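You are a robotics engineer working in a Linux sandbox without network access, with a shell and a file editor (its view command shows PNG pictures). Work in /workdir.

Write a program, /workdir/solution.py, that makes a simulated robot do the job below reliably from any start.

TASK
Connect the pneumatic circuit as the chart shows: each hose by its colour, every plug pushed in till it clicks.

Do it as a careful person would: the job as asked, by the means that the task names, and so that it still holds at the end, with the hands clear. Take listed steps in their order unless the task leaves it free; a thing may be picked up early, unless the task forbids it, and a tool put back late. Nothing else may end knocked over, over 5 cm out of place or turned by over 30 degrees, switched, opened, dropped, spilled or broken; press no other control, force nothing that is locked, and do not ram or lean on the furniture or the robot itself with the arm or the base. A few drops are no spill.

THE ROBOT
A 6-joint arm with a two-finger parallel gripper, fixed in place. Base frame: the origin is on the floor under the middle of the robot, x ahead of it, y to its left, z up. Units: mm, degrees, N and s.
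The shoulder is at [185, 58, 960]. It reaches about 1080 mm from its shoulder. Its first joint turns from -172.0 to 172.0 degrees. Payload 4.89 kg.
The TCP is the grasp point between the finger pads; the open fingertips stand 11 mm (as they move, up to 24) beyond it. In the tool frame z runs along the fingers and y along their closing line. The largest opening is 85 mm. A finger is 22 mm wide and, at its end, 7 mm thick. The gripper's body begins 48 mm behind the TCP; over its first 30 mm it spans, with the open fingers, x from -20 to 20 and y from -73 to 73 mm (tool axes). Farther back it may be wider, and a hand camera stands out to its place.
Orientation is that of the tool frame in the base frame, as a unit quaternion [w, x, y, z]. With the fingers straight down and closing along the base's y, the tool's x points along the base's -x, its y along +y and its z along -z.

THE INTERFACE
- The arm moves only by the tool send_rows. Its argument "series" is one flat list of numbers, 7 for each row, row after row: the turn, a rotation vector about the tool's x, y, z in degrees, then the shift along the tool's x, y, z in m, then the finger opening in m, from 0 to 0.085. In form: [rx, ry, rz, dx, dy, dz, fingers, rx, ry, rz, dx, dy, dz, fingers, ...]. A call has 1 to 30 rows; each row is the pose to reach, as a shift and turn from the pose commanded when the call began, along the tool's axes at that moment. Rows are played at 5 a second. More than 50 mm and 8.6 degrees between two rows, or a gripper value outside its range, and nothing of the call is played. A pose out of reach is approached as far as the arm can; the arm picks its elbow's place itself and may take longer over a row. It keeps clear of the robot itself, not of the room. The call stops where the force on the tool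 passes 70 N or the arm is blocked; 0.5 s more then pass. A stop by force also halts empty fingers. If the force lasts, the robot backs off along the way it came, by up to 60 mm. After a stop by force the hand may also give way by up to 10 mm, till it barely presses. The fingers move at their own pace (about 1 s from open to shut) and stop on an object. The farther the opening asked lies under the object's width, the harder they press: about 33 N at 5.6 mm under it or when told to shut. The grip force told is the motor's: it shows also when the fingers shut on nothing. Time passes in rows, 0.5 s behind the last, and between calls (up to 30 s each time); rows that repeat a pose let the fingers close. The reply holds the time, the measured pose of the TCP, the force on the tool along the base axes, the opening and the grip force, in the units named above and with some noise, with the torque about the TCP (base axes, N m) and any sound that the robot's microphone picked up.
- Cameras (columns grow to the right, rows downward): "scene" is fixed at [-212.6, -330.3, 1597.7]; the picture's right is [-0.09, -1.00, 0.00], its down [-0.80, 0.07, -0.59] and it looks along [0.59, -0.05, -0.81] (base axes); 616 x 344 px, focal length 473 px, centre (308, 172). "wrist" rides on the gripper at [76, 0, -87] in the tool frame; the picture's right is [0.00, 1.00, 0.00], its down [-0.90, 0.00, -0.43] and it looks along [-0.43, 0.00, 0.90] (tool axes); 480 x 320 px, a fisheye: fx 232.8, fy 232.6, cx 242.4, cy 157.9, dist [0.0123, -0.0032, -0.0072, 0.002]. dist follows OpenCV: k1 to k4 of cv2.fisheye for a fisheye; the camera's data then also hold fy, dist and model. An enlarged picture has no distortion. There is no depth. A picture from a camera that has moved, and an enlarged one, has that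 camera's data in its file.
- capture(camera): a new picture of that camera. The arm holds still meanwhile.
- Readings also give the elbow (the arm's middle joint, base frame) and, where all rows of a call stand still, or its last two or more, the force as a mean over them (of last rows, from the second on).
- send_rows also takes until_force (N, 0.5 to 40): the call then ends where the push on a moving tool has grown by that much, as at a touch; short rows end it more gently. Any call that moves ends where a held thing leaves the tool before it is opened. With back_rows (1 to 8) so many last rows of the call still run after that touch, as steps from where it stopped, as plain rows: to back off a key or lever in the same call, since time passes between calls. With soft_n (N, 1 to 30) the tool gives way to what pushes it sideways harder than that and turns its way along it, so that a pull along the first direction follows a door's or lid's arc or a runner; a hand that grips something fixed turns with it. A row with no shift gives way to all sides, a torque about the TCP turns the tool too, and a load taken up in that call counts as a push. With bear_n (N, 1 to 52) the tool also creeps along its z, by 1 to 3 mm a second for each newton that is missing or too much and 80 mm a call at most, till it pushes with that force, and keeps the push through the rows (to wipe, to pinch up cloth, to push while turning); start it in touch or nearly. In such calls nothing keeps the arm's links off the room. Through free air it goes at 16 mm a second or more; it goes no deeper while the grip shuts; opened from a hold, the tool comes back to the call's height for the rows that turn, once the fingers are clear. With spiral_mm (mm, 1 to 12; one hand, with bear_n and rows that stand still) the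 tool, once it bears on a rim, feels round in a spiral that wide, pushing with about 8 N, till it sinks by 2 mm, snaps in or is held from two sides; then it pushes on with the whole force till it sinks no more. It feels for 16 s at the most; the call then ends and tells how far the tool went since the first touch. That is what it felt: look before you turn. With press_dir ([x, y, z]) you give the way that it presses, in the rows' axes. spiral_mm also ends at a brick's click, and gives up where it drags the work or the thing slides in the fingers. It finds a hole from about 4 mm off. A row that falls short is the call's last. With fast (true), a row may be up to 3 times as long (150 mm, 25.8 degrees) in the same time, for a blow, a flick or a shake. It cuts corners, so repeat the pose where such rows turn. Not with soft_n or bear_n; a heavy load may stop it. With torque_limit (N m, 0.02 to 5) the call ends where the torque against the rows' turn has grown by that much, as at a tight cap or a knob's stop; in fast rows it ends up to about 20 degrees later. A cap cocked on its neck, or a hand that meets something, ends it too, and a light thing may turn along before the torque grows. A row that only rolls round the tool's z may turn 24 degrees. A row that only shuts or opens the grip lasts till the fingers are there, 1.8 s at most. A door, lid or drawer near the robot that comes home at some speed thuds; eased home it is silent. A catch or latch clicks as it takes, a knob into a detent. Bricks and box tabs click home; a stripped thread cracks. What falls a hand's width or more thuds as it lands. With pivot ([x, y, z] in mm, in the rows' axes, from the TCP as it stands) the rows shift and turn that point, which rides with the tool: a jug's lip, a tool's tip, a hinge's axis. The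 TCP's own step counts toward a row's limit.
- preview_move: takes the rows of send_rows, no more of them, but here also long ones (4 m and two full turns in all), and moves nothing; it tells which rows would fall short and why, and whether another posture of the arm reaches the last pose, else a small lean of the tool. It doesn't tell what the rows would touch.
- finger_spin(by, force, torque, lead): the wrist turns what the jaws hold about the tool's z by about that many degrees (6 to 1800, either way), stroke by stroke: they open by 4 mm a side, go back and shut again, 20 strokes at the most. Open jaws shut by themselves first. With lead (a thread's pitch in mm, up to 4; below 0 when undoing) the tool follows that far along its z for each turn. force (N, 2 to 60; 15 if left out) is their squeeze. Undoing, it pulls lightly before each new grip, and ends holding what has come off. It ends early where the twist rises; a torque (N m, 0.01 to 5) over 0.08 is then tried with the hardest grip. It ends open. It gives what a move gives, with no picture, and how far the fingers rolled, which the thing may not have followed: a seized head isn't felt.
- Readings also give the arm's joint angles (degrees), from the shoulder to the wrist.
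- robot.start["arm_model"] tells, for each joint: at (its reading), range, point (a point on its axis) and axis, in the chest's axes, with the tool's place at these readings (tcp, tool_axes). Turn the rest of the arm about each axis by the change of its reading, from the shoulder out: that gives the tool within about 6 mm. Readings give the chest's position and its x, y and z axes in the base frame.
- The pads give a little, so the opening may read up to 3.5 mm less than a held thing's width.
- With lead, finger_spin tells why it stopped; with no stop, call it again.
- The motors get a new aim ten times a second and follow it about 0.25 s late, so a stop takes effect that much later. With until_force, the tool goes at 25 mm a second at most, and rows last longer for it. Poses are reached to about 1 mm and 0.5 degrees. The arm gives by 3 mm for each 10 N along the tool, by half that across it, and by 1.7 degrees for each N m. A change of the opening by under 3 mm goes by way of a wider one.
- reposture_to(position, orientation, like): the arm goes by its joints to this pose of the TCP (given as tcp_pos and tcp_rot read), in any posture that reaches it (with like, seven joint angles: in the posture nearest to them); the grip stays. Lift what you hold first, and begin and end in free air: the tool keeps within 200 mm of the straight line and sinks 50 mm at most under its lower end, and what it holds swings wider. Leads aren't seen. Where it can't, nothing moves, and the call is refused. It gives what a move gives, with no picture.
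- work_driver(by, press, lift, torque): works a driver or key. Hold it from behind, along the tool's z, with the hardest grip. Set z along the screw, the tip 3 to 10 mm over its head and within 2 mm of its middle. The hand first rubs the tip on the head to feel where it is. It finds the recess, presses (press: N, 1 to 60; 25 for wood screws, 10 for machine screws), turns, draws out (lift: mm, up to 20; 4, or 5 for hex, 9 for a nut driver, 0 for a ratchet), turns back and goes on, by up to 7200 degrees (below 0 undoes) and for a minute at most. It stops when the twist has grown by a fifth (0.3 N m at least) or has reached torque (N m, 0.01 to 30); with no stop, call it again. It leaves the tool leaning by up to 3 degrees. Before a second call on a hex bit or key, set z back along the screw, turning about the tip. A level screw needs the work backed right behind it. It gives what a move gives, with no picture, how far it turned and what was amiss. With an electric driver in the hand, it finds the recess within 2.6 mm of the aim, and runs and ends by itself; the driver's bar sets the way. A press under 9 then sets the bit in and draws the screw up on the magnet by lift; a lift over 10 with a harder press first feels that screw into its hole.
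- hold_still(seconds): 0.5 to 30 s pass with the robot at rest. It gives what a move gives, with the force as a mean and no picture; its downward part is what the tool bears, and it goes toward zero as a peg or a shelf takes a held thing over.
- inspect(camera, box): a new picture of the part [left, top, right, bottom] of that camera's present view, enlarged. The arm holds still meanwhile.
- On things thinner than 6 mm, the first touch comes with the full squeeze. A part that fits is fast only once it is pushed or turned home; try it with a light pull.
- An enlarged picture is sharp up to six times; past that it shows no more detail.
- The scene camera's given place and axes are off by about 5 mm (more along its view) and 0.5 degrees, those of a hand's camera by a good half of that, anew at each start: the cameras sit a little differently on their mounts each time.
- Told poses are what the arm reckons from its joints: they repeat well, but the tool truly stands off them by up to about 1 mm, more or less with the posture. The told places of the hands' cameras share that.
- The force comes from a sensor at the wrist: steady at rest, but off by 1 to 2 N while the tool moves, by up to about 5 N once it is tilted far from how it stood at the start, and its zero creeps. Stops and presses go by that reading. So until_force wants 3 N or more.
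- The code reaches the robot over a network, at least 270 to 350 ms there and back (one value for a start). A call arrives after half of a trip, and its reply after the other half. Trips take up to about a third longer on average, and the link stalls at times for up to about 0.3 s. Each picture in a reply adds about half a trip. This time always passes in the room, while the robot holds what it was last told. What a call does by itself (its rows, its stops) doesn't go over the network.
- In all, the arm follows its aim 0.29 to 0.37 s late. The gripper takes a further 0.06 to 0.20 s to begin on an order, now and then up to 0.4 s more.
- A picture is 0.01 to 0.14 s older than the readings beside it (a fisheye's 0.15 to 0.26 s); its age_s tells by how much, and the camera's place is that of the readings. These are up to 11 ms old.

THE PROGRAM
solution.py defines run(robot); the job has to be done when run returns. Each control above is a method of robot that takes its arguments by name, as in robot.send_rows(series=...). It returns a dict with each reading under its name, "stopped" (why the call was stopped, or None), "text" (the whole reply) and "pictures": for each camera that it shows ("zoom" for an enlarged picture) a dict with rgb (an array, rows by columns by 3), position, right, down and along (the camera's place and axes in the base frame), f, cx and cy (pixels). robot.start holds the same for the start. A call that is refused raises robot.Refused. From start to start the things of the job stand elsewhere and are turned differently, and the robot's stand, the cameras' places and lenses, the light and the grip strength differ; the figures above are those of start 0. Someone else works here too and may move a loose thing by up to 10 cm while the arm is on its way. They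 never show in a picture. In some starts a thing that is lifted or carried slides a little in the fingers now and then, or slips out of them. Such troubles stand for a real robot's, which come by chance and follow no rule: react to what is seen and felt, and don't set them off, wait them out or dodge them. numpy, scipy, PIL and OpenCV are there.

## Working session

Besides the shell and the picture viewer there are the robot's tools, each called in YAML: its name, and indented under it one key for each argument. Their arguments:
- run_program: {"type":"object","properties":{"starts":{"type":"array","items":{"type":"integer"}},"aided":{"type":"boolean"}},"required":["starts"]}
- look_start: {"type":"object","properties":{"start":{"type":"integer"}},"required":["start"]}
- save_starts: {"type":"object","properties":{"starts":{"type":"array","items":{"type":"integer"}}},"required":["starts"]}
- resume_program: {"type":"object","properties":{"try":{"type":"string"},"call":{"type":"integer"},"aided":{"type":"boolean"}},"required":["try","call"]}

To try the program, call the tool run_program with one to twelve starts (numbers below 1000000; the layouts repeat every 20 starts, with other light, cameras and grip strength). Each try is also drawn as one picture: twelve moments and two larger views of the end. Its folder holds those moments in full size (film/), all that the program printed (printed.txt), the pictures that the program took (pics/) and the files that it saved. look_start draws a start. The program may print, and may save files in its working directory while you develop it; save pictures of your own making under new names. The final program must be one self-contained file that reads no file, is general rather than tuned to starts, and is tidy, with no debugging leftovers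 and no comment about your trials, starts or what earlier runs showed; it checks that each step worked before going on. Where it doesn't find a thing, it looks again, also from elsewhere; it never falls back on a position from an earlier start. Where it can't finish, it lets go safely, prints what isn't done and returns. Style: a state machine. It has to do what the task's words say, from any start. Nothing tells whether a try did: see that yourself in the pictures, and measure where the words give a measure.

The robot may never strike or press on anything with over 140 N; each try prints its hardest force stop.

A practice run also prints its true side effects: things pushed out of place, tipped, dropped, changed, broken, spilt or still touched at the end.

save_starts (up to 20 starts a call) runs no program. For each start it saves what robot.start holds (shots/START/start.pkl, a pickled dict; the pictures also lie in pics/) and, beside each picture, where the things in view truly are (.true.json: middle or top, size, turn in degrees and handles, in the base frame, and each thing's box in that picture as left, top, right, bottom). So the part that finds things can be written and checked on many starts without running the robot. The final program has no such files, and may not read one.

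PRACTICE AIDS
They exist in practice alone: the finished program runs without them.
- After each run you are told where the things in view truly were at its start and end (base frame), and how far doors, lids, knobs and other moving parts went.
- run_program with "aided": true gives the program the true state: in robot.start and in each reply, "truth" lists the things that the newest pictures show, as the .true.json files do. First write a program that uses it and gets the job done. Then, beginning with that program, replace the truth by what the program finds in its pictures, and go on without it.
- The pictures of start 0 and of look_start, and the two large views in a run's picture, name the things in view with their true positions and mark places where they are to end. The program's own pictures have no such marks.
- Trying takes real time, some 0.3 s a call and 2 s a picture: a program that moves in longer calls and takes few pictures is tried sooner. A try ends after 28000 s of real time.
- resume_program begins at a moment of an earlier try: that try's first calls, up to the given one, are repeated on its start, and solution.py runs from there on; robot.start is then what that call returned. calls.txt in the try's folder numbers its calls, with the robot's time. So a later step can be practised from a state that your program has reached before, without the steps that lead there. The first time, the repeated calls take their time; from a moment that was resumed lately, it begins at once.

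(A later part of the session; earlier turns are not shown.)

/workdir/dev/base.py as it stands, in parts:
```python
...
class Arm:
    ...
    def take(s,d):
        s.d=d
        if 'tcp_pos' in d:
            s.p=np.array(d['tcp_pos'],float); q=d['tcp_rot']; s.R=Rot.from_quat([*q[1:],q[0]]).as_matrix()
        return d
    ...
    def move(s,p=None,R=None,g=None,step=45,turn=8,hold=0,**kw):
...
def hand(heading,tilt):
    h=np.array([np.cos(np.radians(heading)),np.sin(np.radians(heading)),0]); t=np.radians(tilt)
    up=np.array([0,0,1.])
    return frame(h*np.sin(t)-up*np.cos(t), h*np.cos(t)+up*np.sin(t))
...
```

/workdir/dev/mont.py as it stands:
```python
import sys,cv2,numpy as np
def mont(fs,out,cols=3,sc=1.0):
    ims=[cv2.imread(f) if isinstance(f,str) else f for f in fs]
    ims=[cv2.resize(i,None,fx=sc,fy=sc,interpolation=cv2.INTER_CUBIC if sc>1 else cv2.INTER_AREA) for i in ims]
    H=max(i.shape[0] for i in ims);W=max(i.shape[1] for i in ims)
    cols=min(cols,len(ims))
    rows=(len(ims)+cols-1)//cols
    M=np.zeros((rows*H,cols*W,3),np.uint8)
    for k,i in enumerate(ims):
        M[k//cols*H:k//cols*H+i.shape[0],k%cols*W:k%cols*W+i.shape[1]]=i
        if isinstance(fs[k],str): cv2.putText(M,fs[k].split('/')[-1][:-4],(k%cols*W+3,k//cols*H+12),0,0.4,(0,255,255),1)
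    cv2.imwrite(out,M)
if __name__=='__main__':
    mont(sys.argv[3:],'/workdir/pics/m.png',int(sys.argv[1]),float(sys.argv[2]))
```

View /workdir/pics/m.png

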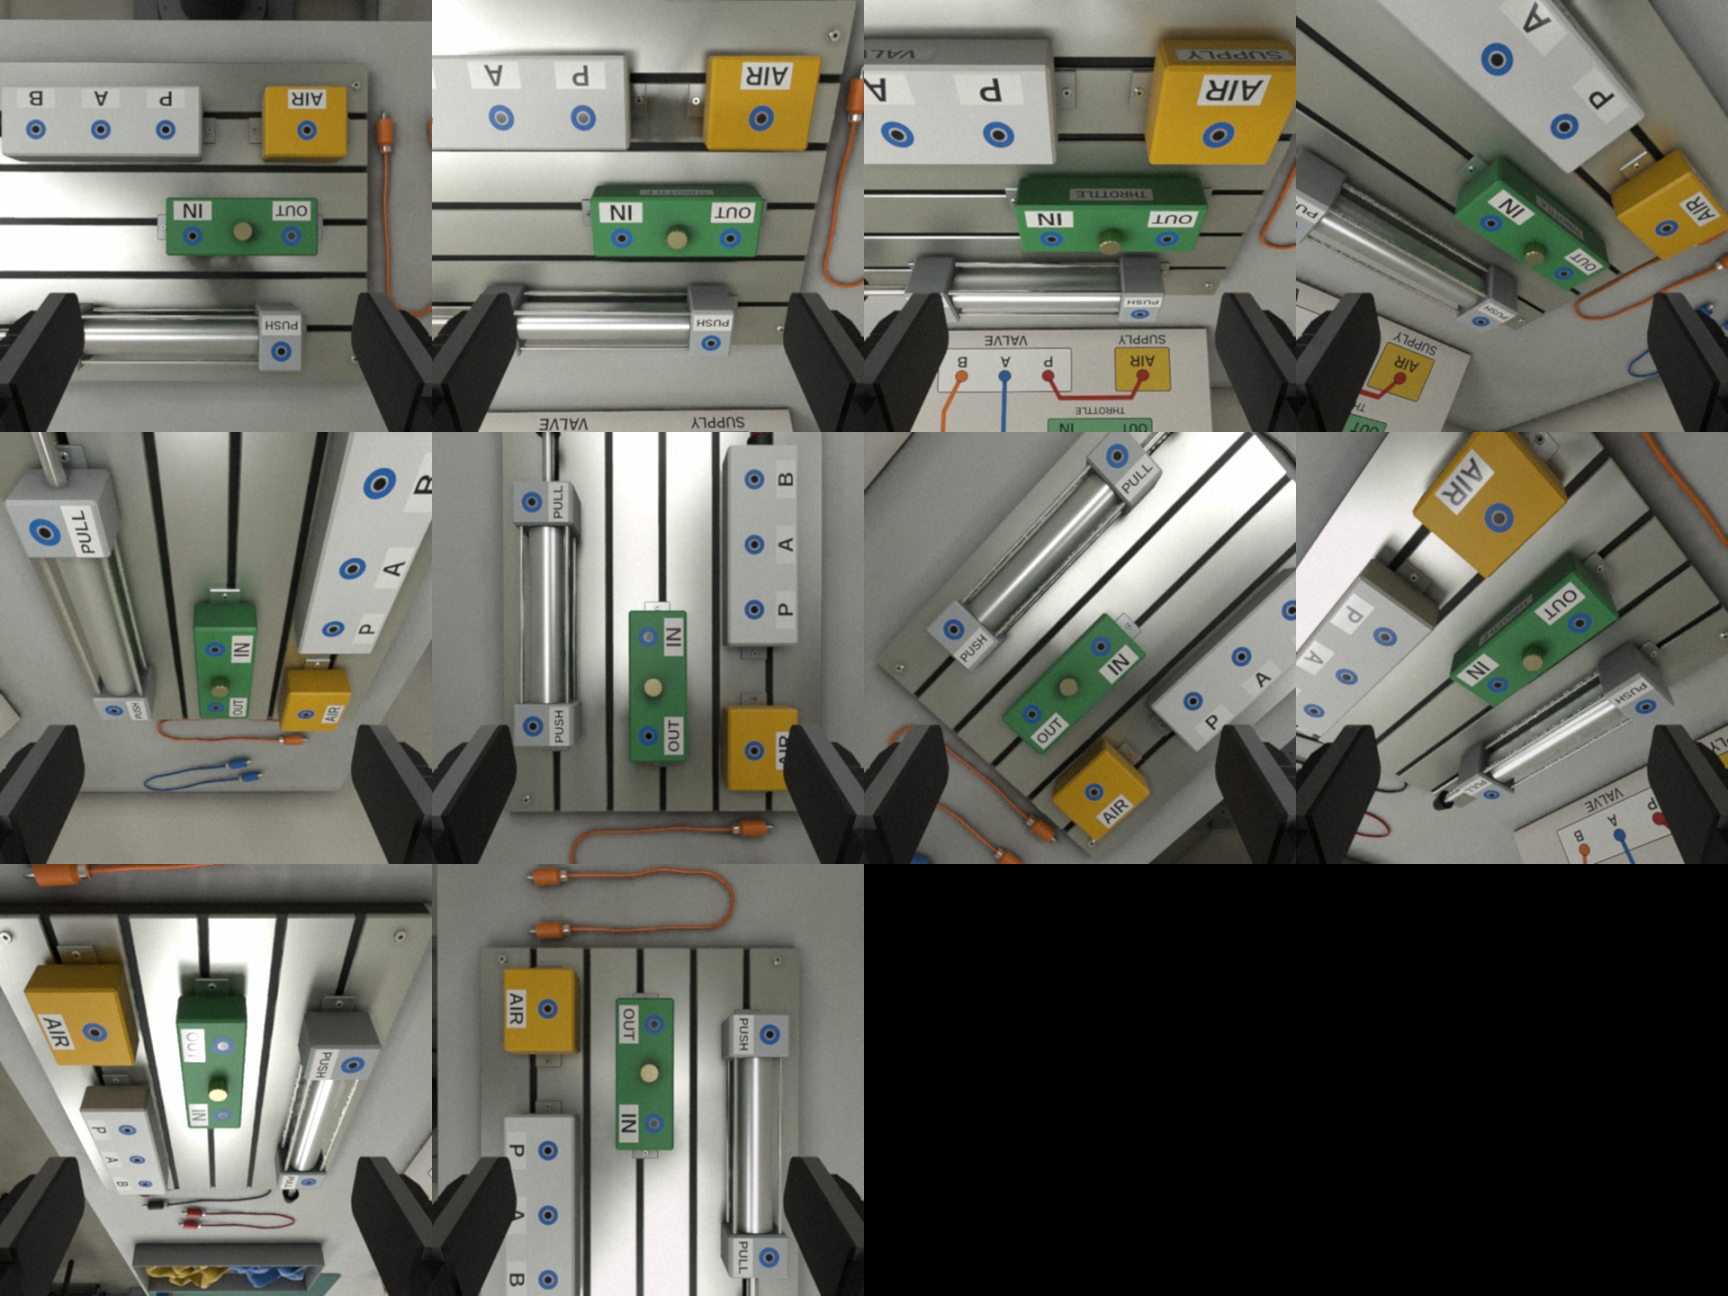

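View /workdir/pics/m2.png

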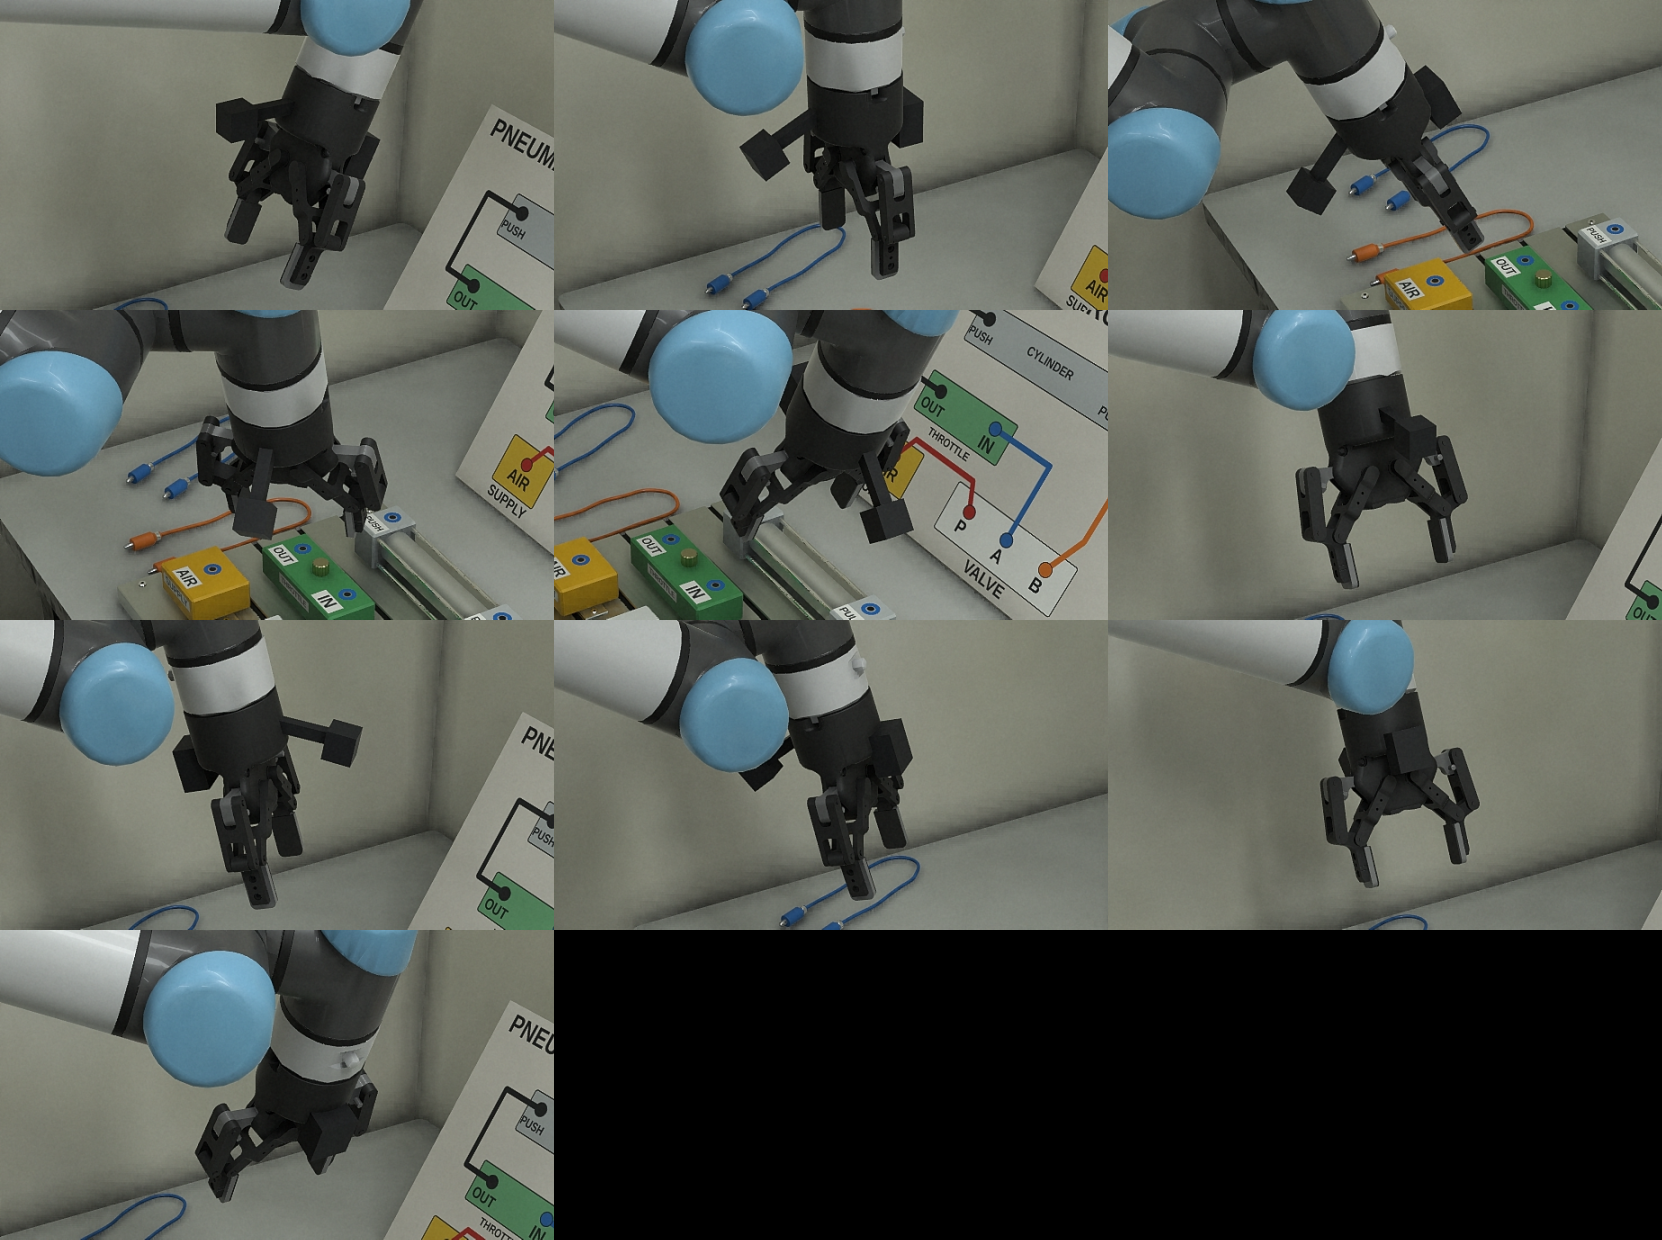

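```bash
cd /workdir/dev; cat > vis0.py <<'EOF'
import numpy as np, cv2, pickle
from scipy.spatial.transform import Rotation as Rot
from scipy.optimize import least_squares
class View:
    def __init__(s,p):
        s.rgb=p['rgb']; s.pos=np.array(p['position'],float)
        M=np.column_stack([p['right'],p['down'],p['along']]); u,_,vt=np.linalg.svd(M); s.R=u@vt
        s.f=np.array([p['f'],p.get('fy',p['f'])]); s.c=np.array([p['cx'],p['cy']]); s.dist=p.get('dist')
    def project(s,P,cal=None):
        q=(np.asarray(P,float)-s.pos)@s.R
        if cal is not None: q=(q-cal[:3])@Rot.from_rotvec(cal[3:6],degrees=True).as_matrix()
        if s.dist is None: xy=q[...,:2]/q[...,2:]
        else:
            r=np.hypot(q[...,0],q[...,1])+1e-9; t=np.arctan2(r,q[...,2]); k=s.dist
            xy=q[...,:2]*((t*(1+k[0]*t**2+k[1]*t**4+k[2]*t**6+k[3]*t**8))/r)[...,None]
        if cal is not None and len(cal)>6: xy=xy*(1+cal[6])
        return xy*s.f+s.c
    def ray(s,uv,cal=None):
        xy=(np.asarray(uv,float)-s.c)/s.f
        d=np.concatenate([xy,np.ones_like(xy[...,:1])],-1)
        R=s.R;pos=s.pos
        if cal is not None: pos=pos+R@cal[:3]; R=R@Rot.from_rotvec(cal[3:6],degrees=True).as_matrix()
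        return pos,d@R.T
    def onz(s,uv,z,cal=None):
        p,d=s.ray(uv,cal); return p+d*((z-p[2])/d[...,2:])
def rings(v):
    im=cv2.GaussianBlur(v.rgb.astype(np.float32),(0,0),0.7)
    b=(im[...,2]-im[...,0])/(im.sum(-1)+30); b2=(im[...,2]-im[...,1])/(im.sum(-1)+30)
    m=((b>0.1)&(b2>0.04)).astype(np.uint8)
    cs,h=cv2.findContours(m,cv2.RETR_CCOMP,cv2.CHAIN_APPROX_NONE); out=[]
    for i,c in enumerate(cs):
        if h[0][i][3]<0 and h[0][i][2]>=0 and len(c)>15:
            (x,y),(a,bb),an=cv2.fitEllipse(c)
            if abs(cv2.contourArea(c)/(np.pi*a*bb/4)-1)<0.05:
                ci=cs[h[0][i][2]]; M=cv2.moments(ci)
                out.append(((x+M['m10']/M['m00'])/2,(y+M['m01']/M['m00'])/2,max(a,bb)+1))
    return np.array(out)
def L(n):
    d=pickle.load(open(n+'.pkl','rb'))['pictures']; return View(list(d.values())[0])
EOF
cat > t1.py <<'EOF'
from vis0 import *
np.set_printoptions(precision=2,suppress=True)
V=[L(f'../runs/004_start18/v{k}') for k in range(10)]
P=V[5].onz(rings(V[5])[:,:2],790); print(P)
obs=[]
for k,v in enumerate(V):
    for r in rings(v):
        q=v.onz(r[:2],790); j=np.linalg.norm(P-q,axis=1).argmin()
        if np.linalg.norm(P[j]-q)<28: obs.append((k,j,r))
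for n in (6,7):
    def res(x): return np.concatenate([V[k].project(x[n+3*j:n+3*j+3],x[:n])-r[:2] for k,j,r in obs])
    s=least_squares(res,np.r_[np.zeros(n),P.ravel()],loss='soft_l1',f_scale=0.5)
    print(len(obs),s.x[:n]*([1]*6+[100])[:n],np.sqrt(np.mean(s.fun**2)))
    Q=s.x[n:].reshape(-1,3); print(Q)
    if n==6: cal=s.x[:6]; Q6=Q
print(np.median([r[2]*((Q[j]-V[k].pos)@V[k].R[:,2])/V[k].f[0] for k,j,r in obs]))
for k in range(10): print(k,np.array([s.fun[2*i:2*i+2] for i,o in enumerate(obs) if o[0]==k]).mean(0))
pickle.dump((cal,Q6),open('cal18.pkl','wb'))
EOF
python3 t1.py
```

```text
[[ 435.   -300.65  790.  ]
 [ 490.22 -374.41  790.  ]
 [ 554.86 -450.88  790.  ]
 [ 429.97 -434.8   790.  ]
 [ 349.01 -386.72  790.  ]
 [ 309.63 -426.05  790.  ]
 [ 418.41 -586.91  790.  ]
 [ 270.36 -465.53  790.  ]]
68 [1.22 1.56 0.11 0.08 0.17 0.  ] 0.19046838645924308
[[ 434.56 -299.54  793.75]
 [ 489.14 -372.64  793.68]
 [ 549.49 -447.21  803.39]
 [ 429.52 -432.26  793.55]
 [ 349.4  -384.68  793.59]
 [ 310.33 -423.7   793.54]
 [ 418.84 -577.73  803.1 ]
 [ 271.26 -462.67  793.47]]
68 [ 1.21  1.65 -0.21  0.09  0.17 -0.   -0.21] 0.1890736917820934
[[ 434.52 -299.23  793.81]
 [ 489.27 -372.51  793.71]
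 [ 549.8  -447.29  803.47]
 [ 429.49 -432.32  793.58]
 [ 349.13 -384.61  793.65]
 [ 309.97 -423.74  793.63]
 [ 418.78 -578.14  803.25]
 [ 270.83 -462.82  793.61]]
16.89619070107973
0 [ 0.03 -0.33]
1 [0.05 0.01]
2 [-0.08  0.1 ]
3 [ 0.34 -0.14]
4 [ 0.13 -0.14]
5 [-0.18  0.13]
6 [-0.18 -0.09]
7 [0.06 0.26]
8 [-0.02 -0.06]
9 [-0.04  0.16]
```

```bash
cd /workdir/dev; cat > t2.py <<'EOF'
from vis0 import *
from mont import mont
cal,Q=pickle.load(open('cal18.pkl','rb'))
O=Q[0];U=(Q[7]-Q[0]);U[2]=0;U/=np.linalg.norm(U);Vv=np.cross([0,0,1],U)
def ortho(v,z,sc=2):
    u,w=np.meshgrid(np.arange(-80,360,1/sc),np.arange(280,-100,-1/sc))
    P=O*[1,1,0]+u[...,None]*U*1.0035+w[...,None]*Vv*1.0035+[0,0,z]
    uv=v.project(P,cal).astype(np.float32)
    im=cv2.remap(v.rgb[:,:,::-1].copy(),uv[...,0],uv[...,1],cv2.INTER_CUBIC)
    for a in range(-80,360,20):
        for b in range(-100,280,20):
            cv2.circle(im,((a+80)*sc,(280-b)*sc),2 if a%100==0 and b%100==0 else 1,(255,0,255),-1)
    return im
w=L('../runs/004_start18/w5'); w9=L('../runs/004_start18/w9');w0=L('../runs/004_start18/w0');w4=L('../runs/004_start18/w4');w8=L('../runs/004_start18/w8')
bl=lambda a,b:(a//2+b//2)
mont([ortho(L('../runs/004_start18/v5'),794),ortho(w0,754),bl(ortho(w4,754),ortho(w8,754)),ortho(w,780)],'../pics/m.png',2)
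EOF
python3 t2.py
```

```text
(no output)
```

View /workdir/pics/m.png

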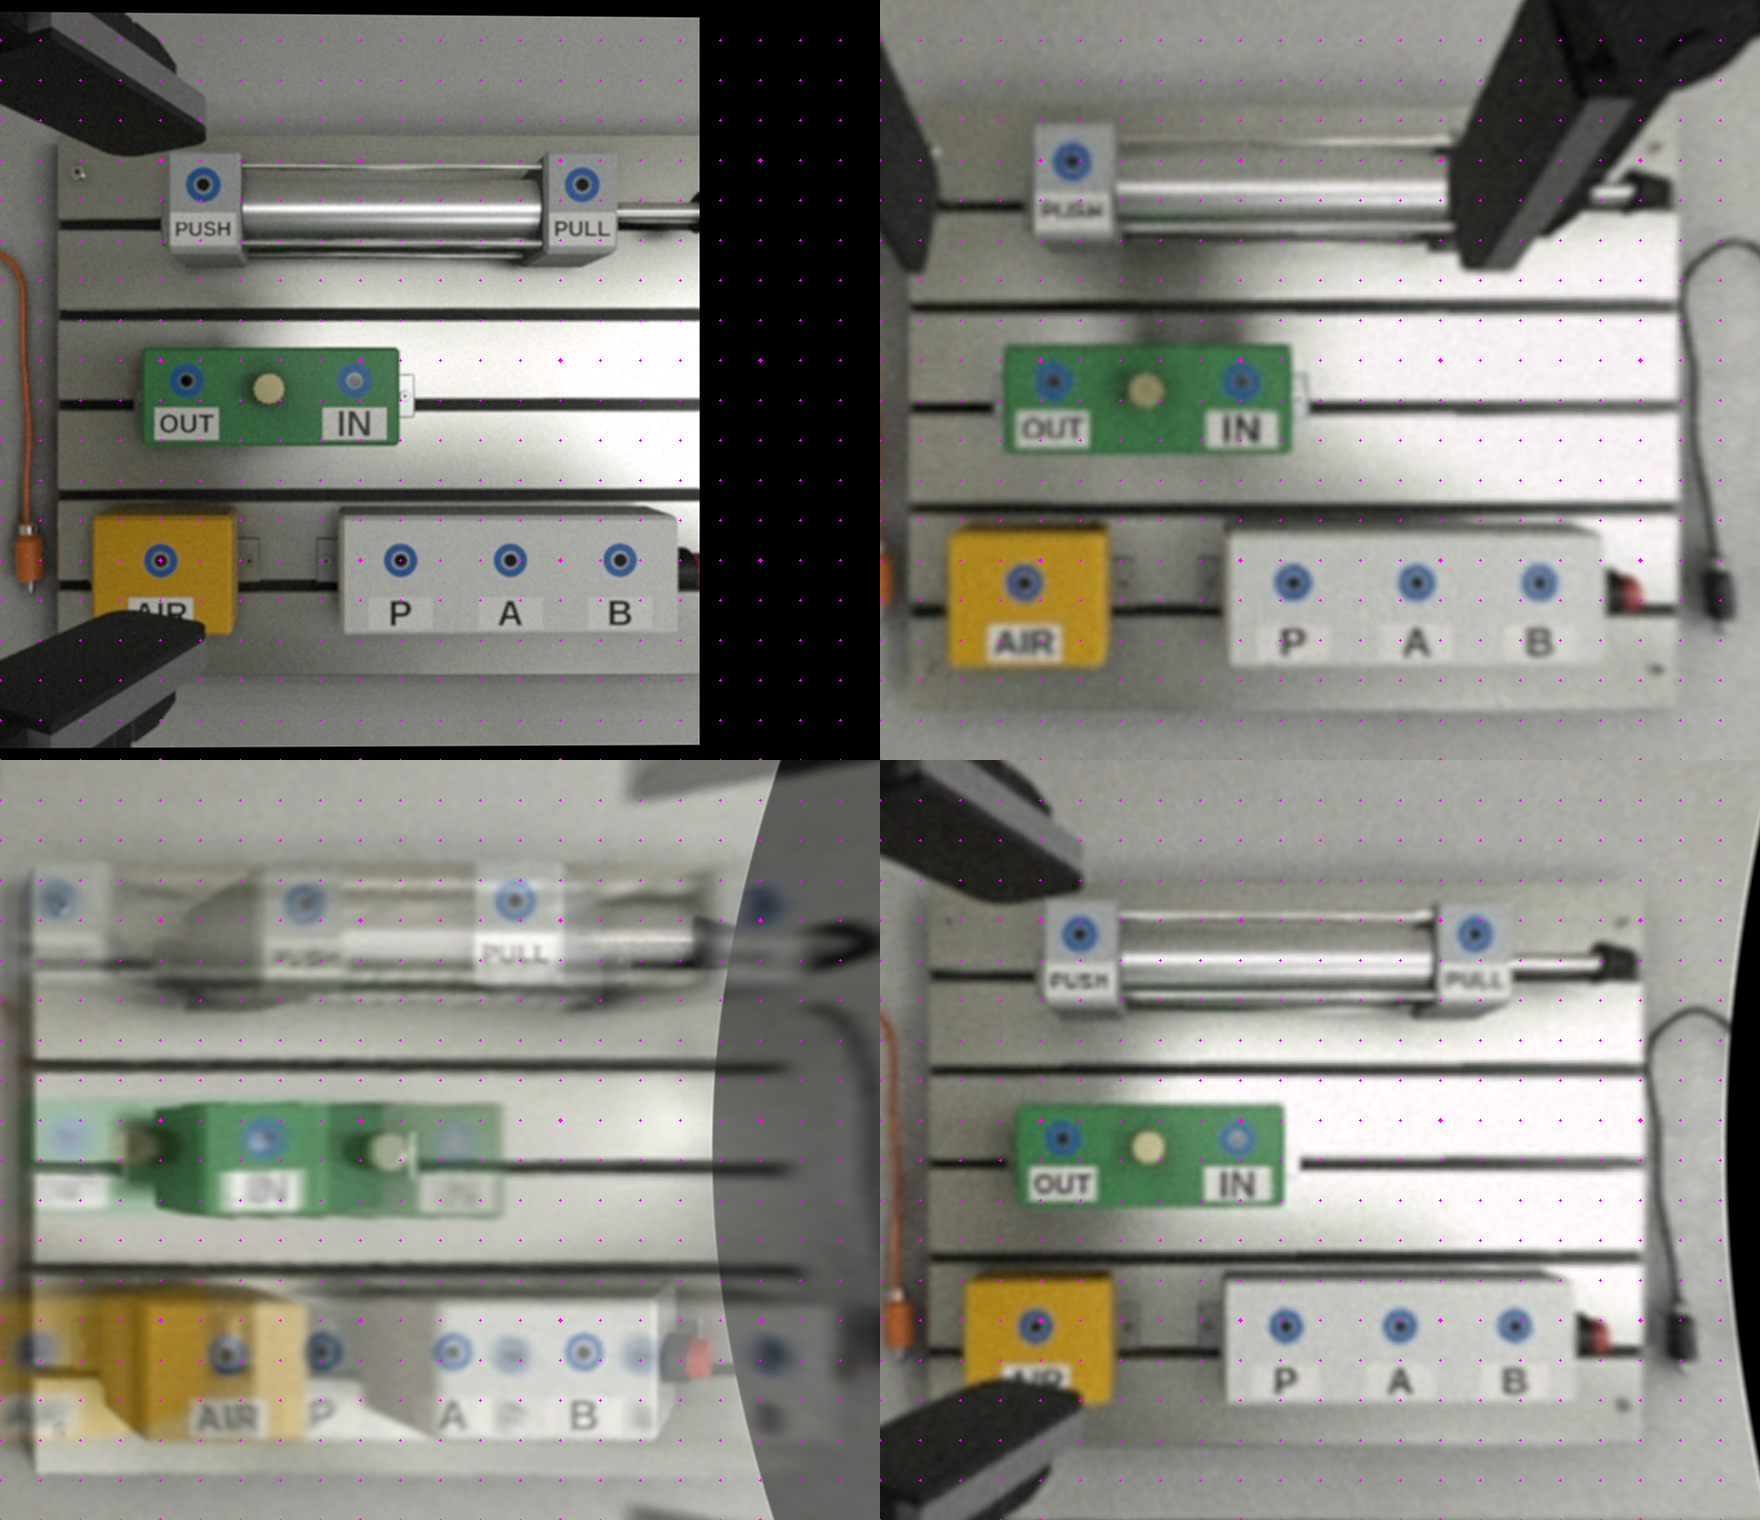

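```bash
cd /workdir/dev; cat >> base.py <<'EOF'
def shot(robot,P,w=70):
    s=robot.start['pictures']['scene'] if 'scene' in robot.start['pictures'] else robot.capture(camera='scene')['pictures']['scene']
    q=np.array(P)-s['position']; z=q@s['along']
    u=s['cx']+s['f']*(q@s['right'])/z; v=s['cy']+s['f']*(q@s['down'])/z
    return robot.inspect(camera='scene',box=[max(0,int(u-w)),max(0,int(v-w*.56)),min(616,int(u+w)),min(344,int(v+w*.56))])
def brief(tag,d):
    t=[l for l in d['text'].split('\n') if not l.startswith(('chest','elbow','joints allow','tcp_rot'))]
    print(tag,' | '.join(t))
def truth(d,name):
    for x in d.get('truth',[]):
        if name in x['name']: print('   T',{k:v for k,v in x.items() if k not in('box','size')})
EOF
cat > e3.py <<'EOF'
def run(robot):
    a=Arm(robot); up=np.array([0,0,1.])
    c=np.array([165,-633,747.]); h=125; d=np.array([np.cos(np.radians(h)),np.sin(np.radians(h)),0])
    R=hand(h,45); corner=np.array([-11,0,24.])
    front=c+d*11
    cp=front-d*18; cp[2]=741
    p=cp-R@corner
    brief('above',a.move(p+up*60,R,g=30))
    brief('near',a.move(p+up*6,hold=2))
    brief('touch',a.move(p-up*6,step=1,until_force=4))
    brief('hold',a.take(robot.hold_still(seconds=0.5)))
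    brief('up',a.move(a.p+up*1.0,hold=2))
    brief('up',a.move(a.cp+up*0.5,hold=2))
    robot.inspect(camera='wrist',box=[180,130,300,250]); shot(robot,c,50)
    brief('close',a.move(g=0,hold=2))
    tipT=a.R.T@(c+d*21-a.p); print(tipT)
    truth(robot.inspect(camera='wrist',box=[180,130,300,250]),'red'); shot(robot,c,50)
    brief('lift',a.move(a.cp+up*100,step=20))
    truth(robot.inspect(camera='wrist',box=[180,130,300,250]),'red'); truth(shot(robot,a.p,100),'red')
    brief('lift',a.move(a.cp+up*150,hand(h,0),step=20))
    truth(robot.inspect(camera='wrist',box=[180,130,300,250]),'red'); truth(shot(robot,a.p-up*100,150),'red')
    brief('lift',a.move(a.cp+up*150,hand(135,-45),step=20))
    truth(robot.inspect(camera='wrist',box=[180,130,300,250]),'red'); truth(shot(robot,a.p-up*150,200),'red')
    truth(shot(robot,a.p-up*150,200),'red')
    P=np.array([349.4,-384.68,793.6]); R=hand(135,-45)
    p=P-R@tipT
    brief('over',a.move(p+up*300,step=20));truth(shot(robot,a.p-up*150,200),'red')
    brief('over',a.move(p+up*150,step=20));truth(shot(robot,a.p-up*50,150),'red')
    brief('over',a.move(p+up*5,step=20,hold=2));truth(shot(robot,a.p,100),'red');shot(robot,P,50)
    truth(robot.inspect(camera='wrist',box=[180,130,300,250]),'red')
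EOF
cat base.py e3.py > ../solution.py
```

```text
(no output)
```

run_program:
  starts: [18]
  aided: true

```text
start 18: the program ran to its end; ended at 38 s after 29 calls; force stops 0; side effects: pn red hose a is still touched; picture: runs/005_start18/film.png
truly, at the start (base frame, mm): red hose middle [203.0, -733.0, 743.0]; red hose plug middle [165.0, -633.0, 747.0], turned -145.0 degrees; red hose plug middle [122.0, -662.0, 747.0], turned -145.0 degrees; blue hose middle [732.0, -205.0, 743.0]; blue hose plug middle [643.0, -145.0, 747.0], turned -110.0 degrees; blue hose plug middle [625.0, -194.0, 747.0], turned -110.0 degrees; black hose middle [241.0, -618.0, 743.0]; black hose plug middle [179.0, -531.0, 747.0], turned -131.0 degrees; black hose plug middle [145.0, -570.0, 747.0], turned -131.0 degrees; orange hose middle [583.0, -283.0, 743.0]; orange hose plug middle [523.0, -194.0, 747.0], turned -132.0 degrees
truly, at the end (base frame, mm): red hose middle [375.0, -450.0, 804.0]; red hose plug middle [350.0, -385.0, 820.0], turned -132.0 degrees; red hose plug middle [400.0, -363.0, 767.0], turned 151.0 degrees; blue hose middle [732.0, -205.0, 743.0]; blue hose plug middle [643.0, -145.0, 747.0], turned -110.0 degrees; blue hose plug middle [625.0, -194.0, 747.0], turned -110.0 degrees; black hose middle [241.0, -618.0, 743.0]; black hose plug middle [179.0, -531.0, 747.0], turned -131.0 degrees; black hose plug middle [145.0, -570.0, 747.0], turned -131.0 degrees; orange hose middle [583.0, -283.0, 743.0]; orange hose plug middle [523.0, -194.0, 747.0], turned -132.0 degrees; orange hose plug middle [489.0, -232.0, 747.0], turned -132.0 degrees; circuit chart middle [656.0, -696.0, 873.0], turned -134.0 degrees
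': 'red hose plug', 'centre': [236.0, -729.0, 868.0], 'yaw': 22.0, 'tilt': 5, 'foot_top_z': [847.0, 889.0]}
over time: 30.4 | tcp_pos: [335.5, -371.4, 1130.9] | wrist_force: [0.3, 0.0, 0.9] | wrist_torque: [0.07, 0.1, -0.07] | opening: 14.0 | grip_force: 35.0 | joint angles: [-85.5, -27.8, 0.0, 131.9, 141.5, 62.5, -31.1]
   T {'name': 'red hose', 'centre': [358.0, -399.0, 1010.0], 'corners': [[324.0, -397.0, 844.0], [324.0, -397.0, 844.0], [376.0, -403.0, 1058.0], [381.0, -398.0, 1015.0]], 'top_z': 1153.0}
   T {'name': 'red hose plug', 'centre': [348.0, -384.0, 1115.0], 'yaw': -132.0, 'tilt': 1, 'foot_top_z': [1094.0, 1136.0]}
   T {'name': 'red hose plug', 'centre': [320.0, -395.0, 826.0], 'yaw': 16.0, 'tilt': 14, 'foot_top_z': [804.0, 849.0]}
over time: 33.5 | tcp_pos: [336.4, -371.5, 981.2] | wrist_force: [0.4, 0.0, 1.1] | wrist_torque: [0.08, 0.12, -0.08] | opening: 14.0 | grip_force: 34.7 | joint angles: [-85.4, -11.8, 0.0, 148.4, 174.2, 62.5, -30.9]
   T {'name': 'red hose', 'centre': [411.0, -428.0, 906.0], 'corners': [[349.0, -385.0, 984.0], [349.0, -385.0, 984.0], [448.0, -463.0, 894.0], [452.0, -461.0, 915.0]], 'top_z': 1005.0}
   T {'name': 'red hose plug', 'centre': [349.0, -385.0, 965.0], 'yaw': -132.0, 'tilt': 1, 'foot_top_z': [944.0, 986.0]}
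   T {'name': 'red hose plug', 'centre': [391.0, -369.0, 772.0], 'yaw': -22.0, 'tilt': 58, 'foot_top_z': [753.0, 791.0]}
over time: 36.8 | tcp_pos: [337.0, -371.3, 836.0] | wrist_force: [0.2, 0.5, 1.4] | mean force: [0.38, 0.35, 1.22] | wrist_torque: [0.04, 0.12, -0.09] | opening: 14.0 | grip_force: 35.1 | joint angles: [-85.2, 27.4, 0.0, 154.5, 219.4, 62.6, -30.8]
   T {'name': 'red hose', 'centre': [375.0, -450.0, 804.0], 'corners': [[350.0, -385.0, 839.0], [368.0, -511.0, 786.0], [395.0, -512.0, 808.0], [391.0, -379.0, 767.0]], 'top_z': 860.0}
   T {'name': 'red hose plug', 'centre': [350.0, -385.0, 820.0], 'yaw': -132.0, 'tilt': 1, 'foot_top_z': [799.0, 841.0]}
   T {'name': 'red hose plug', 'centre': [400.0, -363.0, 767.0], 'yaw': 151.0, 'tilt': 90, 'foot_top_z': [757.0, 777.0]}
   T {'name': 'red hose', 'centre': [375.0, -450.0, 804.0], 'corners': [[350.0, -385.0, 839.0], [368.0, -511.0, 786.0], [395.0, -512.0, 808.0], [391.0, -379.0, 767.0]], 'top_z': 860.0}
   T {'name': 'red hose plug', 'centre': [350.0, -385.0, 820.0], 'yaw': -132.0, 'tilt': 1, 'foot_top_z': [799.0, 841.0]}
   T {'name': 'red hose plug', 'centre': [400.0, -363.0, 767.0], 'yaw': 151.0, 'tilt': 90, 'foot_top_z': [757.0, 777.0]}
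```

```bash
cd /workdir/runs/005_start18; head -36 printed.txt | cut -c1-260; python3 /workdir/dev/mont.py 4 0.75 pics/*zoom.png
```

```text
above time: 2.6 | tcp_pos: [174.4, -646.2, 824.5] | wrist_force: [0.4, 0.1, -0.8] | wrist_torque: [0.08, 0.09, 0.11] | opening: 30.4 | grip_force: 0.1 | joint angles: [-84.3, 57.5, 0.0, 51.5, 67.6, 110.4, -21.5]
near time: 4.3 | tcp_pos: [174.7, -646.4, 771.6] | wrist_force: [0.3, 0.0, -0.7] | mean force: [0.24, -0.09, -0.98] | wrist_torque: [0.08, 0.07, 0.1] | opening: 30.4 | grip_force: 0.1 | joint angles: [-84.3, 60.8, 0.0, 53.2, 72.7, 110.4, -21.5]
touch time: 7.4 | tcp_pos: [174.5, -646.1, 763.7] | wrist_force: [0.0, -0.1, 0.6] | wrist_torque: [0.04, 0.02, 0.09] | opening: 30.4 | grip_force: 0.0 | joint angles: [-84.3, 61.4, 0.0, 53.3, 73.3, 110.4, -21.5] | stopped in row 11: the force on the tool chang
hold time: 8.8 | tcp_pos: [174.5, -646.1, 763.7] | wrist_force: [-0.1, 0.2, -0.2] | mean force: [-0.02, 0.3, -0.06] | wrist_torque: [0.06, 0.02, 0.07] | opening: 30.4 | grip_force: 0.1 | joint angles: [-84.3, 61.3, 0.0, 53.4, 73.4, 110.4, -21.5]
up time: 10.3 | tcp_pos: [174.7, -646.2, 764.7] | wrist_force: [0.4, -0.1, -0.3] | mean force: [0.05, 0.17, -0.43] | wrist_torque: [0.05, 0.07, 0.1] | opening: 30.4 | grip_force: 0.1 | joint angles: [-84.3, 61.2, 0.0, 53.4, 73.3, 110.4, -21.5]
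up time: 11.9 | tcp_pos: [174.7, -646.2, 764.7] | wrist_force: [-0.1, 0.3, -0.8] | mean force: [-0.02, 0.12, -0.42] | wrist_torque: [0.06, 0.05, 0.07] | opening: 30.4 | grip_force: 0.1 | joint angles: [-84.3, 61.2, 0.0, 53.4, 73.3, 110.4, -21.5]
close time: 14.9 | tcp_pos: [174.7, -646.2, 764.6] | wrist_force: [0.1, 0.1, -0.7] | mean force: [0.1, 0.07, -0.39] | wrist_torque: [0.06, 0.05, 0.07] | opening: 14.0 | grip_force: 35.2 | joint angles: [-84.3, 61.2, 0.0, 53.4, 73.3, 110.4, -21.5]
[13.85392714 -0.32973285 38.92123986]
   T {'name': 'red hose', 'centre': [203.0, -733.0, 743.0], 'corners': [[133.0, -678.0, 747.0], [226.0, -796.0, 742.0], [255.0, -782.0, 742.0], [175.0, -648.0, 747.0]], 'top_z': 747.0}
   T {'name': 'red hose plug', 'centre': [165.0, -633.0, 747.0], 'yaw': -145.0, 'tilt': 90, 'foot_top_z': [740.0, 754.0]}
   T {'name': 'red hose plug', 'centre': [122.0, -662.0, 747.0], 'yaw': -145.0, 'tilt': 90, 'foot_top_z': [740.0, 754.0]}
lift time: 17.8 | tcp_pos: [174.3, -645.3, 865.0] | wrist_force: [0.6, 0.2, -1.4] | wrist_torque: [0.1, 0.13, 0.09] | opening: 14.0 | grip_force: 35.4 | joint angles: [-84.3, 55.3, 0.0, 49.6, 63.6, 110.4, -21.5]
   T {'name': 'red hose', 'centre': [211.0, -720.0, 781.0], 'corners': [[175.0, -648.0, 847.0], [129.0, -679.0, 747.0], [246.0, -767.0, 754.0], [269.0, -754.0, 773.0]], 'top_z': 847.0}
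   T {'name': 'red hose plug', 'centre': [164.0, -632.0, 847.0], 'yaw': -145.0, 'tilt': 90, 'foot_top_z': [840.0, 854.0]}
   T {'name': 'red hose plug', 'centre': [117.0, -665.0, 747.0], 'yaw': -139.0, 'tilt': 90, 'foot_top_z': [737.0, 757.0]}
   T {'name': 'red hose', 'centre': [211.0, -720.0, 781.0], 'corners': [[175.0, -648.0, 847.0], [129.0, -679.0, 747.0], [246.0, -767.0, 753.0], [269.0, -754.0, 773.0]], 'top_z': 847.0}
   T {'name': 'red hose plug', 'centre': [164.0, -632.0, 847.0], 'yaw': -145.0, 'tilt': 90, 'foot_top_z': [840.0, 854.0]}
   T {'name': 'red hose plug', 'centre': [117.0, -665.0, 747.0], 'yaw': -139.0, 'tilt': 90, 'foot_top_z': [737.0, 757.0]}
lift time: 21.3 | tcp_pos: [173.2, -645.3, 1014.8] | wrist_force: [0.0, 0.2, -0.5] | wrist_torque: [-0.02, 0.01, -0.02] | opening: 14.0 | grip_force: 34.5 | joint angles: [-91.9, 22.2, 0.0, 82.1, 104.4, 89.8, -36.9]
   T {'name': 'red hose', 'centre': [214.0, -708.0, 896.0], 'corners': [[181.0, -658.0, 1005.0], [152.0, -693.0, 761.0], [254.0, -725.0, 887.0], [256.0, -725.0, 896.0]], 'top_z': 1015.0}
   T {'name': 'red hose plug', 'centre': [173.0, -647.0, 991.0], 'yaw': -144.0, 'tilt': 45, 'foot_top_z': [971.0, 1011.0]}
   T {'name': 'red hose plug', 'centre': [138.0, -684.0, 752.0], 'yaw': 3.0, 'tilt': 60, 'foot_top_z': [734.0, 770.0]}
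   T {'name': 'red hose', 'centre': [221.0, -709.0, 897.0], 'corners': [[181.0, -658.0, 1005.0], [164.0, -699.0, 761.0], [262.0, -725.0, 891.0], [264.0, -724.0, 900.0]], 'top_z': 1015.0}
   T {'name': 'red hose plug', 'centre': [174.0, -647.0, 991.0], 'yaw': -144.0, 'tilt': 45, 'foot_top_z': [971.0, 1011.0]}
   T {'name': 'red hose plug', 'centre': [150.0, -691.0, 752.0], 'yaw': 5.0, 'tilt': 59, 'foot_top_z': [734.0, 770.0]}
lift time: 24.7 | tcp_pos: [172.8, -644.9, 1165.5] | wrist_force: [0.3, 0.4, 0.9] | wrist_torque: [0.02, 0.11, -0.11] | opening: 14.0 | grip_force: 35.2 | joint angles: [-105.8, 4.8, 0.0, 98.7, 129.5, 51.7, -51.5]
   T {'name': 'red hose', 'centre': [248.0, -680.0, 1059.0], 'corners': [[185.0, -658.0, 1169.0], [185.0, -658.0, 1169.0], [281.0, -691.0, 894.0], [281.0, -691.0, 894.0]], 'top_z': 1189.0}
   T {'name': 'red hose plug', 'centre': [185.0, -658.0, 1150.0], 'yaw': -134.0, 'tilt': 0, 'foot_top_z': [1129.0, 1171.0]}
   T {'name': 'red hose plug', 'centre': [284.0, -690.0, 875.0], 'yaw': 39.0, 'tilt': 8, 'foot_top_z': [854.0, 897.0]}
   T {'name': 'red hose', 'centre': [177.0, -686.0, 1052.0], 'corners': [[115.0, -684.0, 898.0], [115.0, -684.0, 898.0], [206.0, -693.0, 1063.0], [185.0, -658.0, 1169.0]], 'top_z': 1189.0}
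   T {'name': 'red hose plug', 'centre': [185.0, -658.0, 1150.0], 'yaw': -134.0, 'tilt': 0, 'foot_top_z': [1129.0, 1171.0]}
   T {'name': 'red hose plug', 'centre': [108.0, -681.0, 881.0], 'yaw': -1.0, 'tilt': 23, 'foot_top_z': [858.0, 903.0]}
   T {'name': 'red hose', 'centre': [227.0, -698.0, 1053.0], 'corners': [[185.0, -658.0, 1168.0], [236.0, -728.0, 887.0], [248.0, -695.0, 1054.0], [185.0, -658.0, 1168.0]], 'top_z': 1189.0}
   T {'name': 'red hose plug', 'centre': [185.0, -658.0, 1150.0], 'yaw': -134.0, 'tilt': 0, 'foot_top_z': [1129.0, 1171.0]}
   T {'name': 'red hose plug', 'centre': [236.0, -729.0, 868.0], 'yaw': 22.0, 'tilt': 5, 'foot_top_z': [847.0, 889.0]}
over time: 30.4 | tcp_pos: [335.5, -371.4, 1130.9] | wrist_force: [0.3, 0.0, 0.9] | wrist_torque: [0.07, 0.1, -0.07] | opening: 14.0 | grip_force: 35.0 | joint angles: [-85.5, -27.8, 0.0, 131.9, 141.5, 62.5, -31.1]
```

View /workdir/pics/m.png

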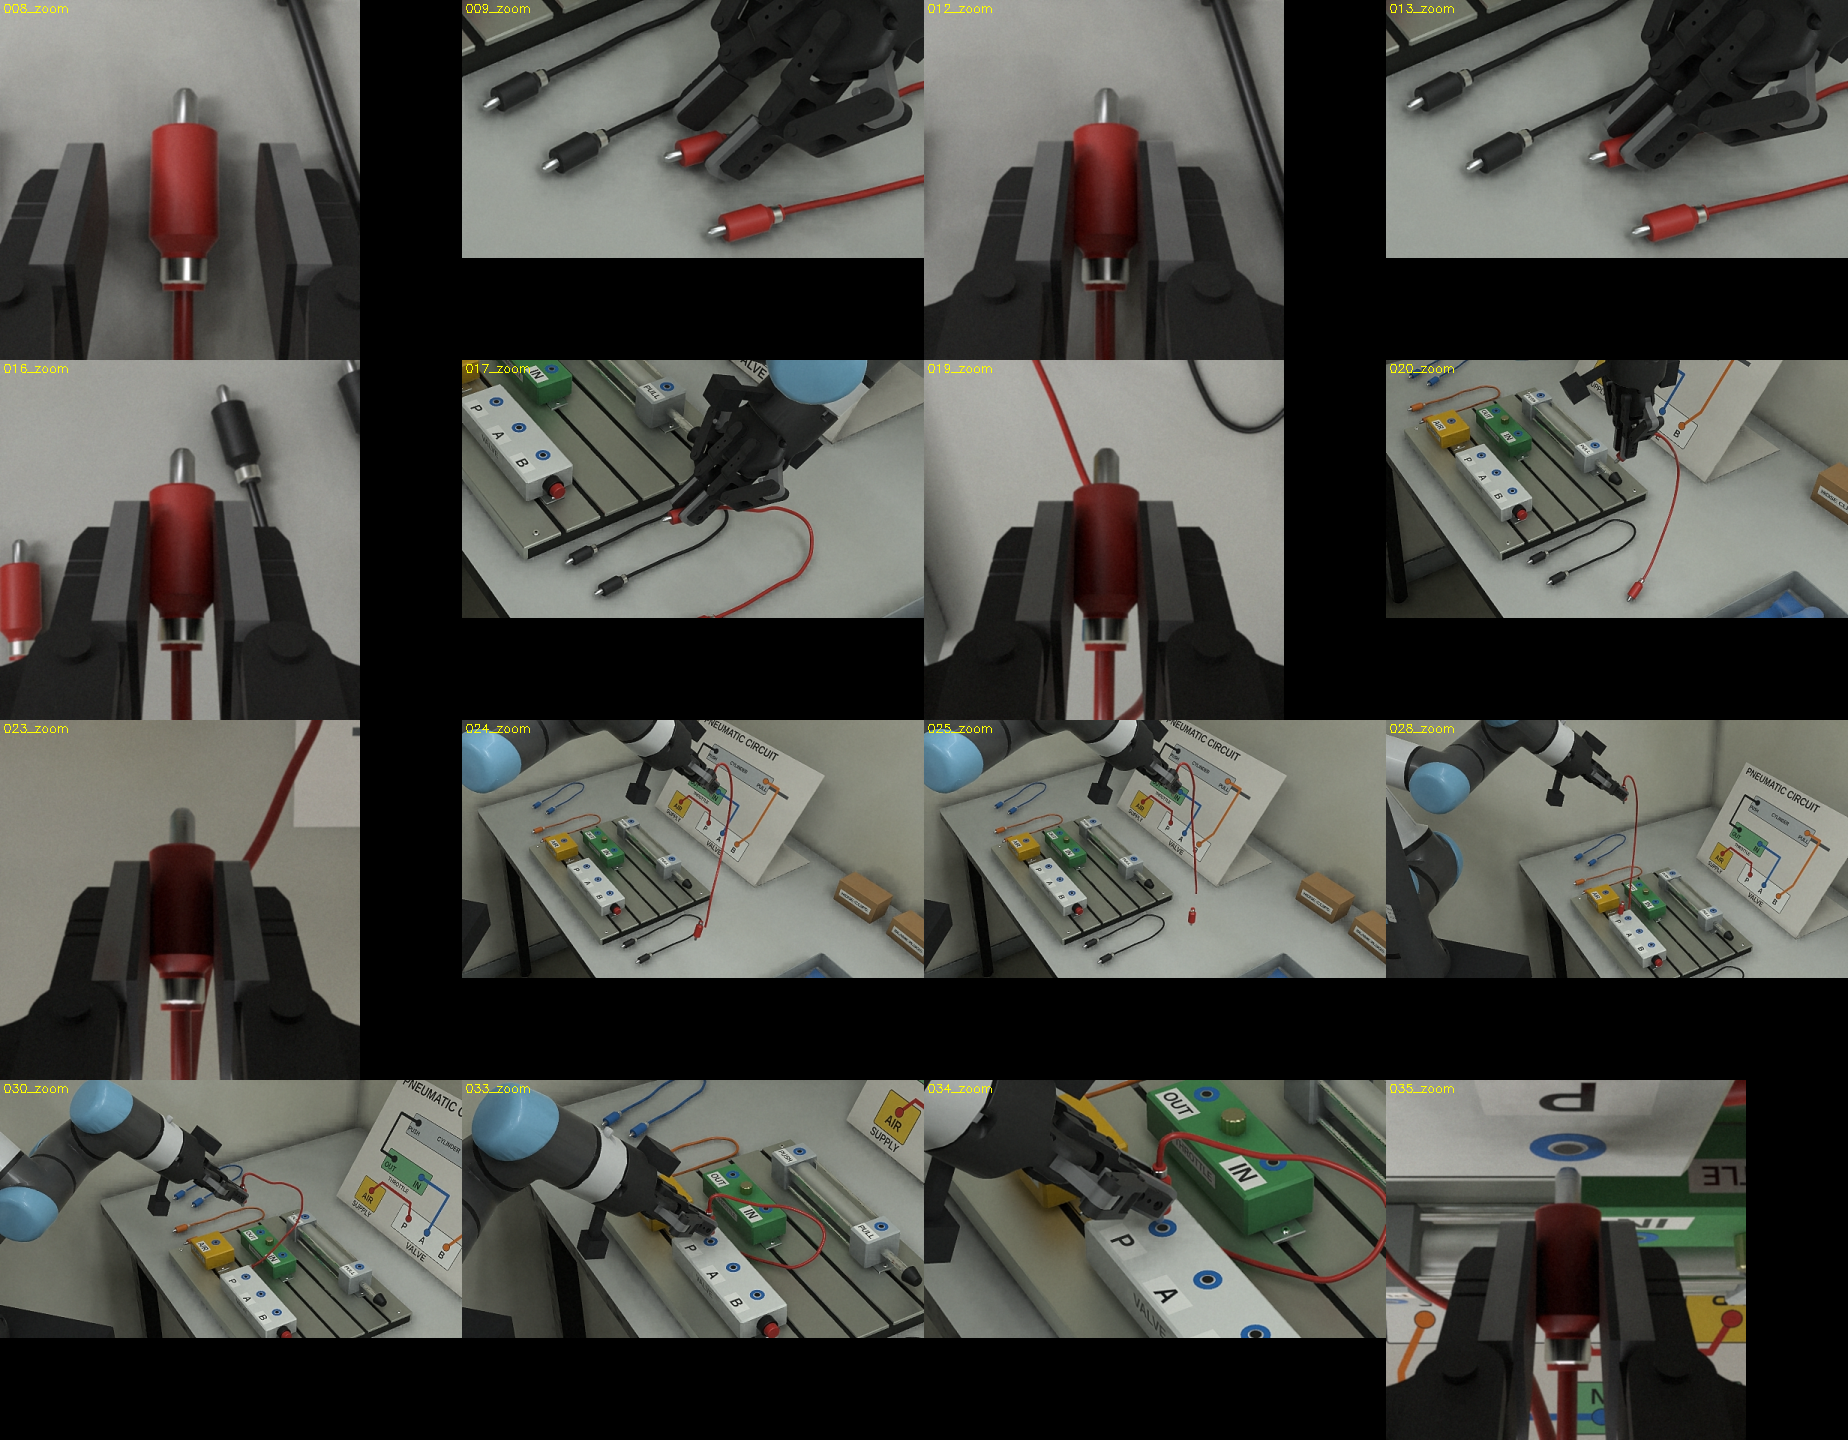

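```bash
cd /workdir/dev; cat > e4.py <<'EOF'
def run(robot):
    a=Arm(robot); up=np.array([0,0,1.])
    a.g=0
    for k in range(14):
        d=a.move(a.cp-up*(3 if k<2 else 1.5),hold=2); brief('down',d); print(a.cp)
        if k%2==1: truth(robot.inspect(camera='wrist',box=[180,130,300,250]),'red hose plug')
        if d['wrist_force'][2]>25: break
    brief('up',a.move(a.cp+up*4,hold=2))
    brief('up',a.move(a.cp+up*2,hold=2))
    brief('up',a.move(a.cp+up*1,hold=2))
    truth(robot.inspect(camera='wrist',box=[180,130,300,250]),'red hose plug')
    brief('open',a.move(g=30,hold=1))
    truth(robot.inspect(camera='wrist',box=[180,130,300,250]),'red hose plug')
    brief('back',a.move(a.cp-a.R[:,2]*60))
    truth(robot.inspect(camera='wrist',box=[180,100,300,220]),'red hose')
    shot(robot,[349.4,-384.68,793.6],50)
EOF
cat base.py e4.py > ../solution.py
```

```text
(no output)
```

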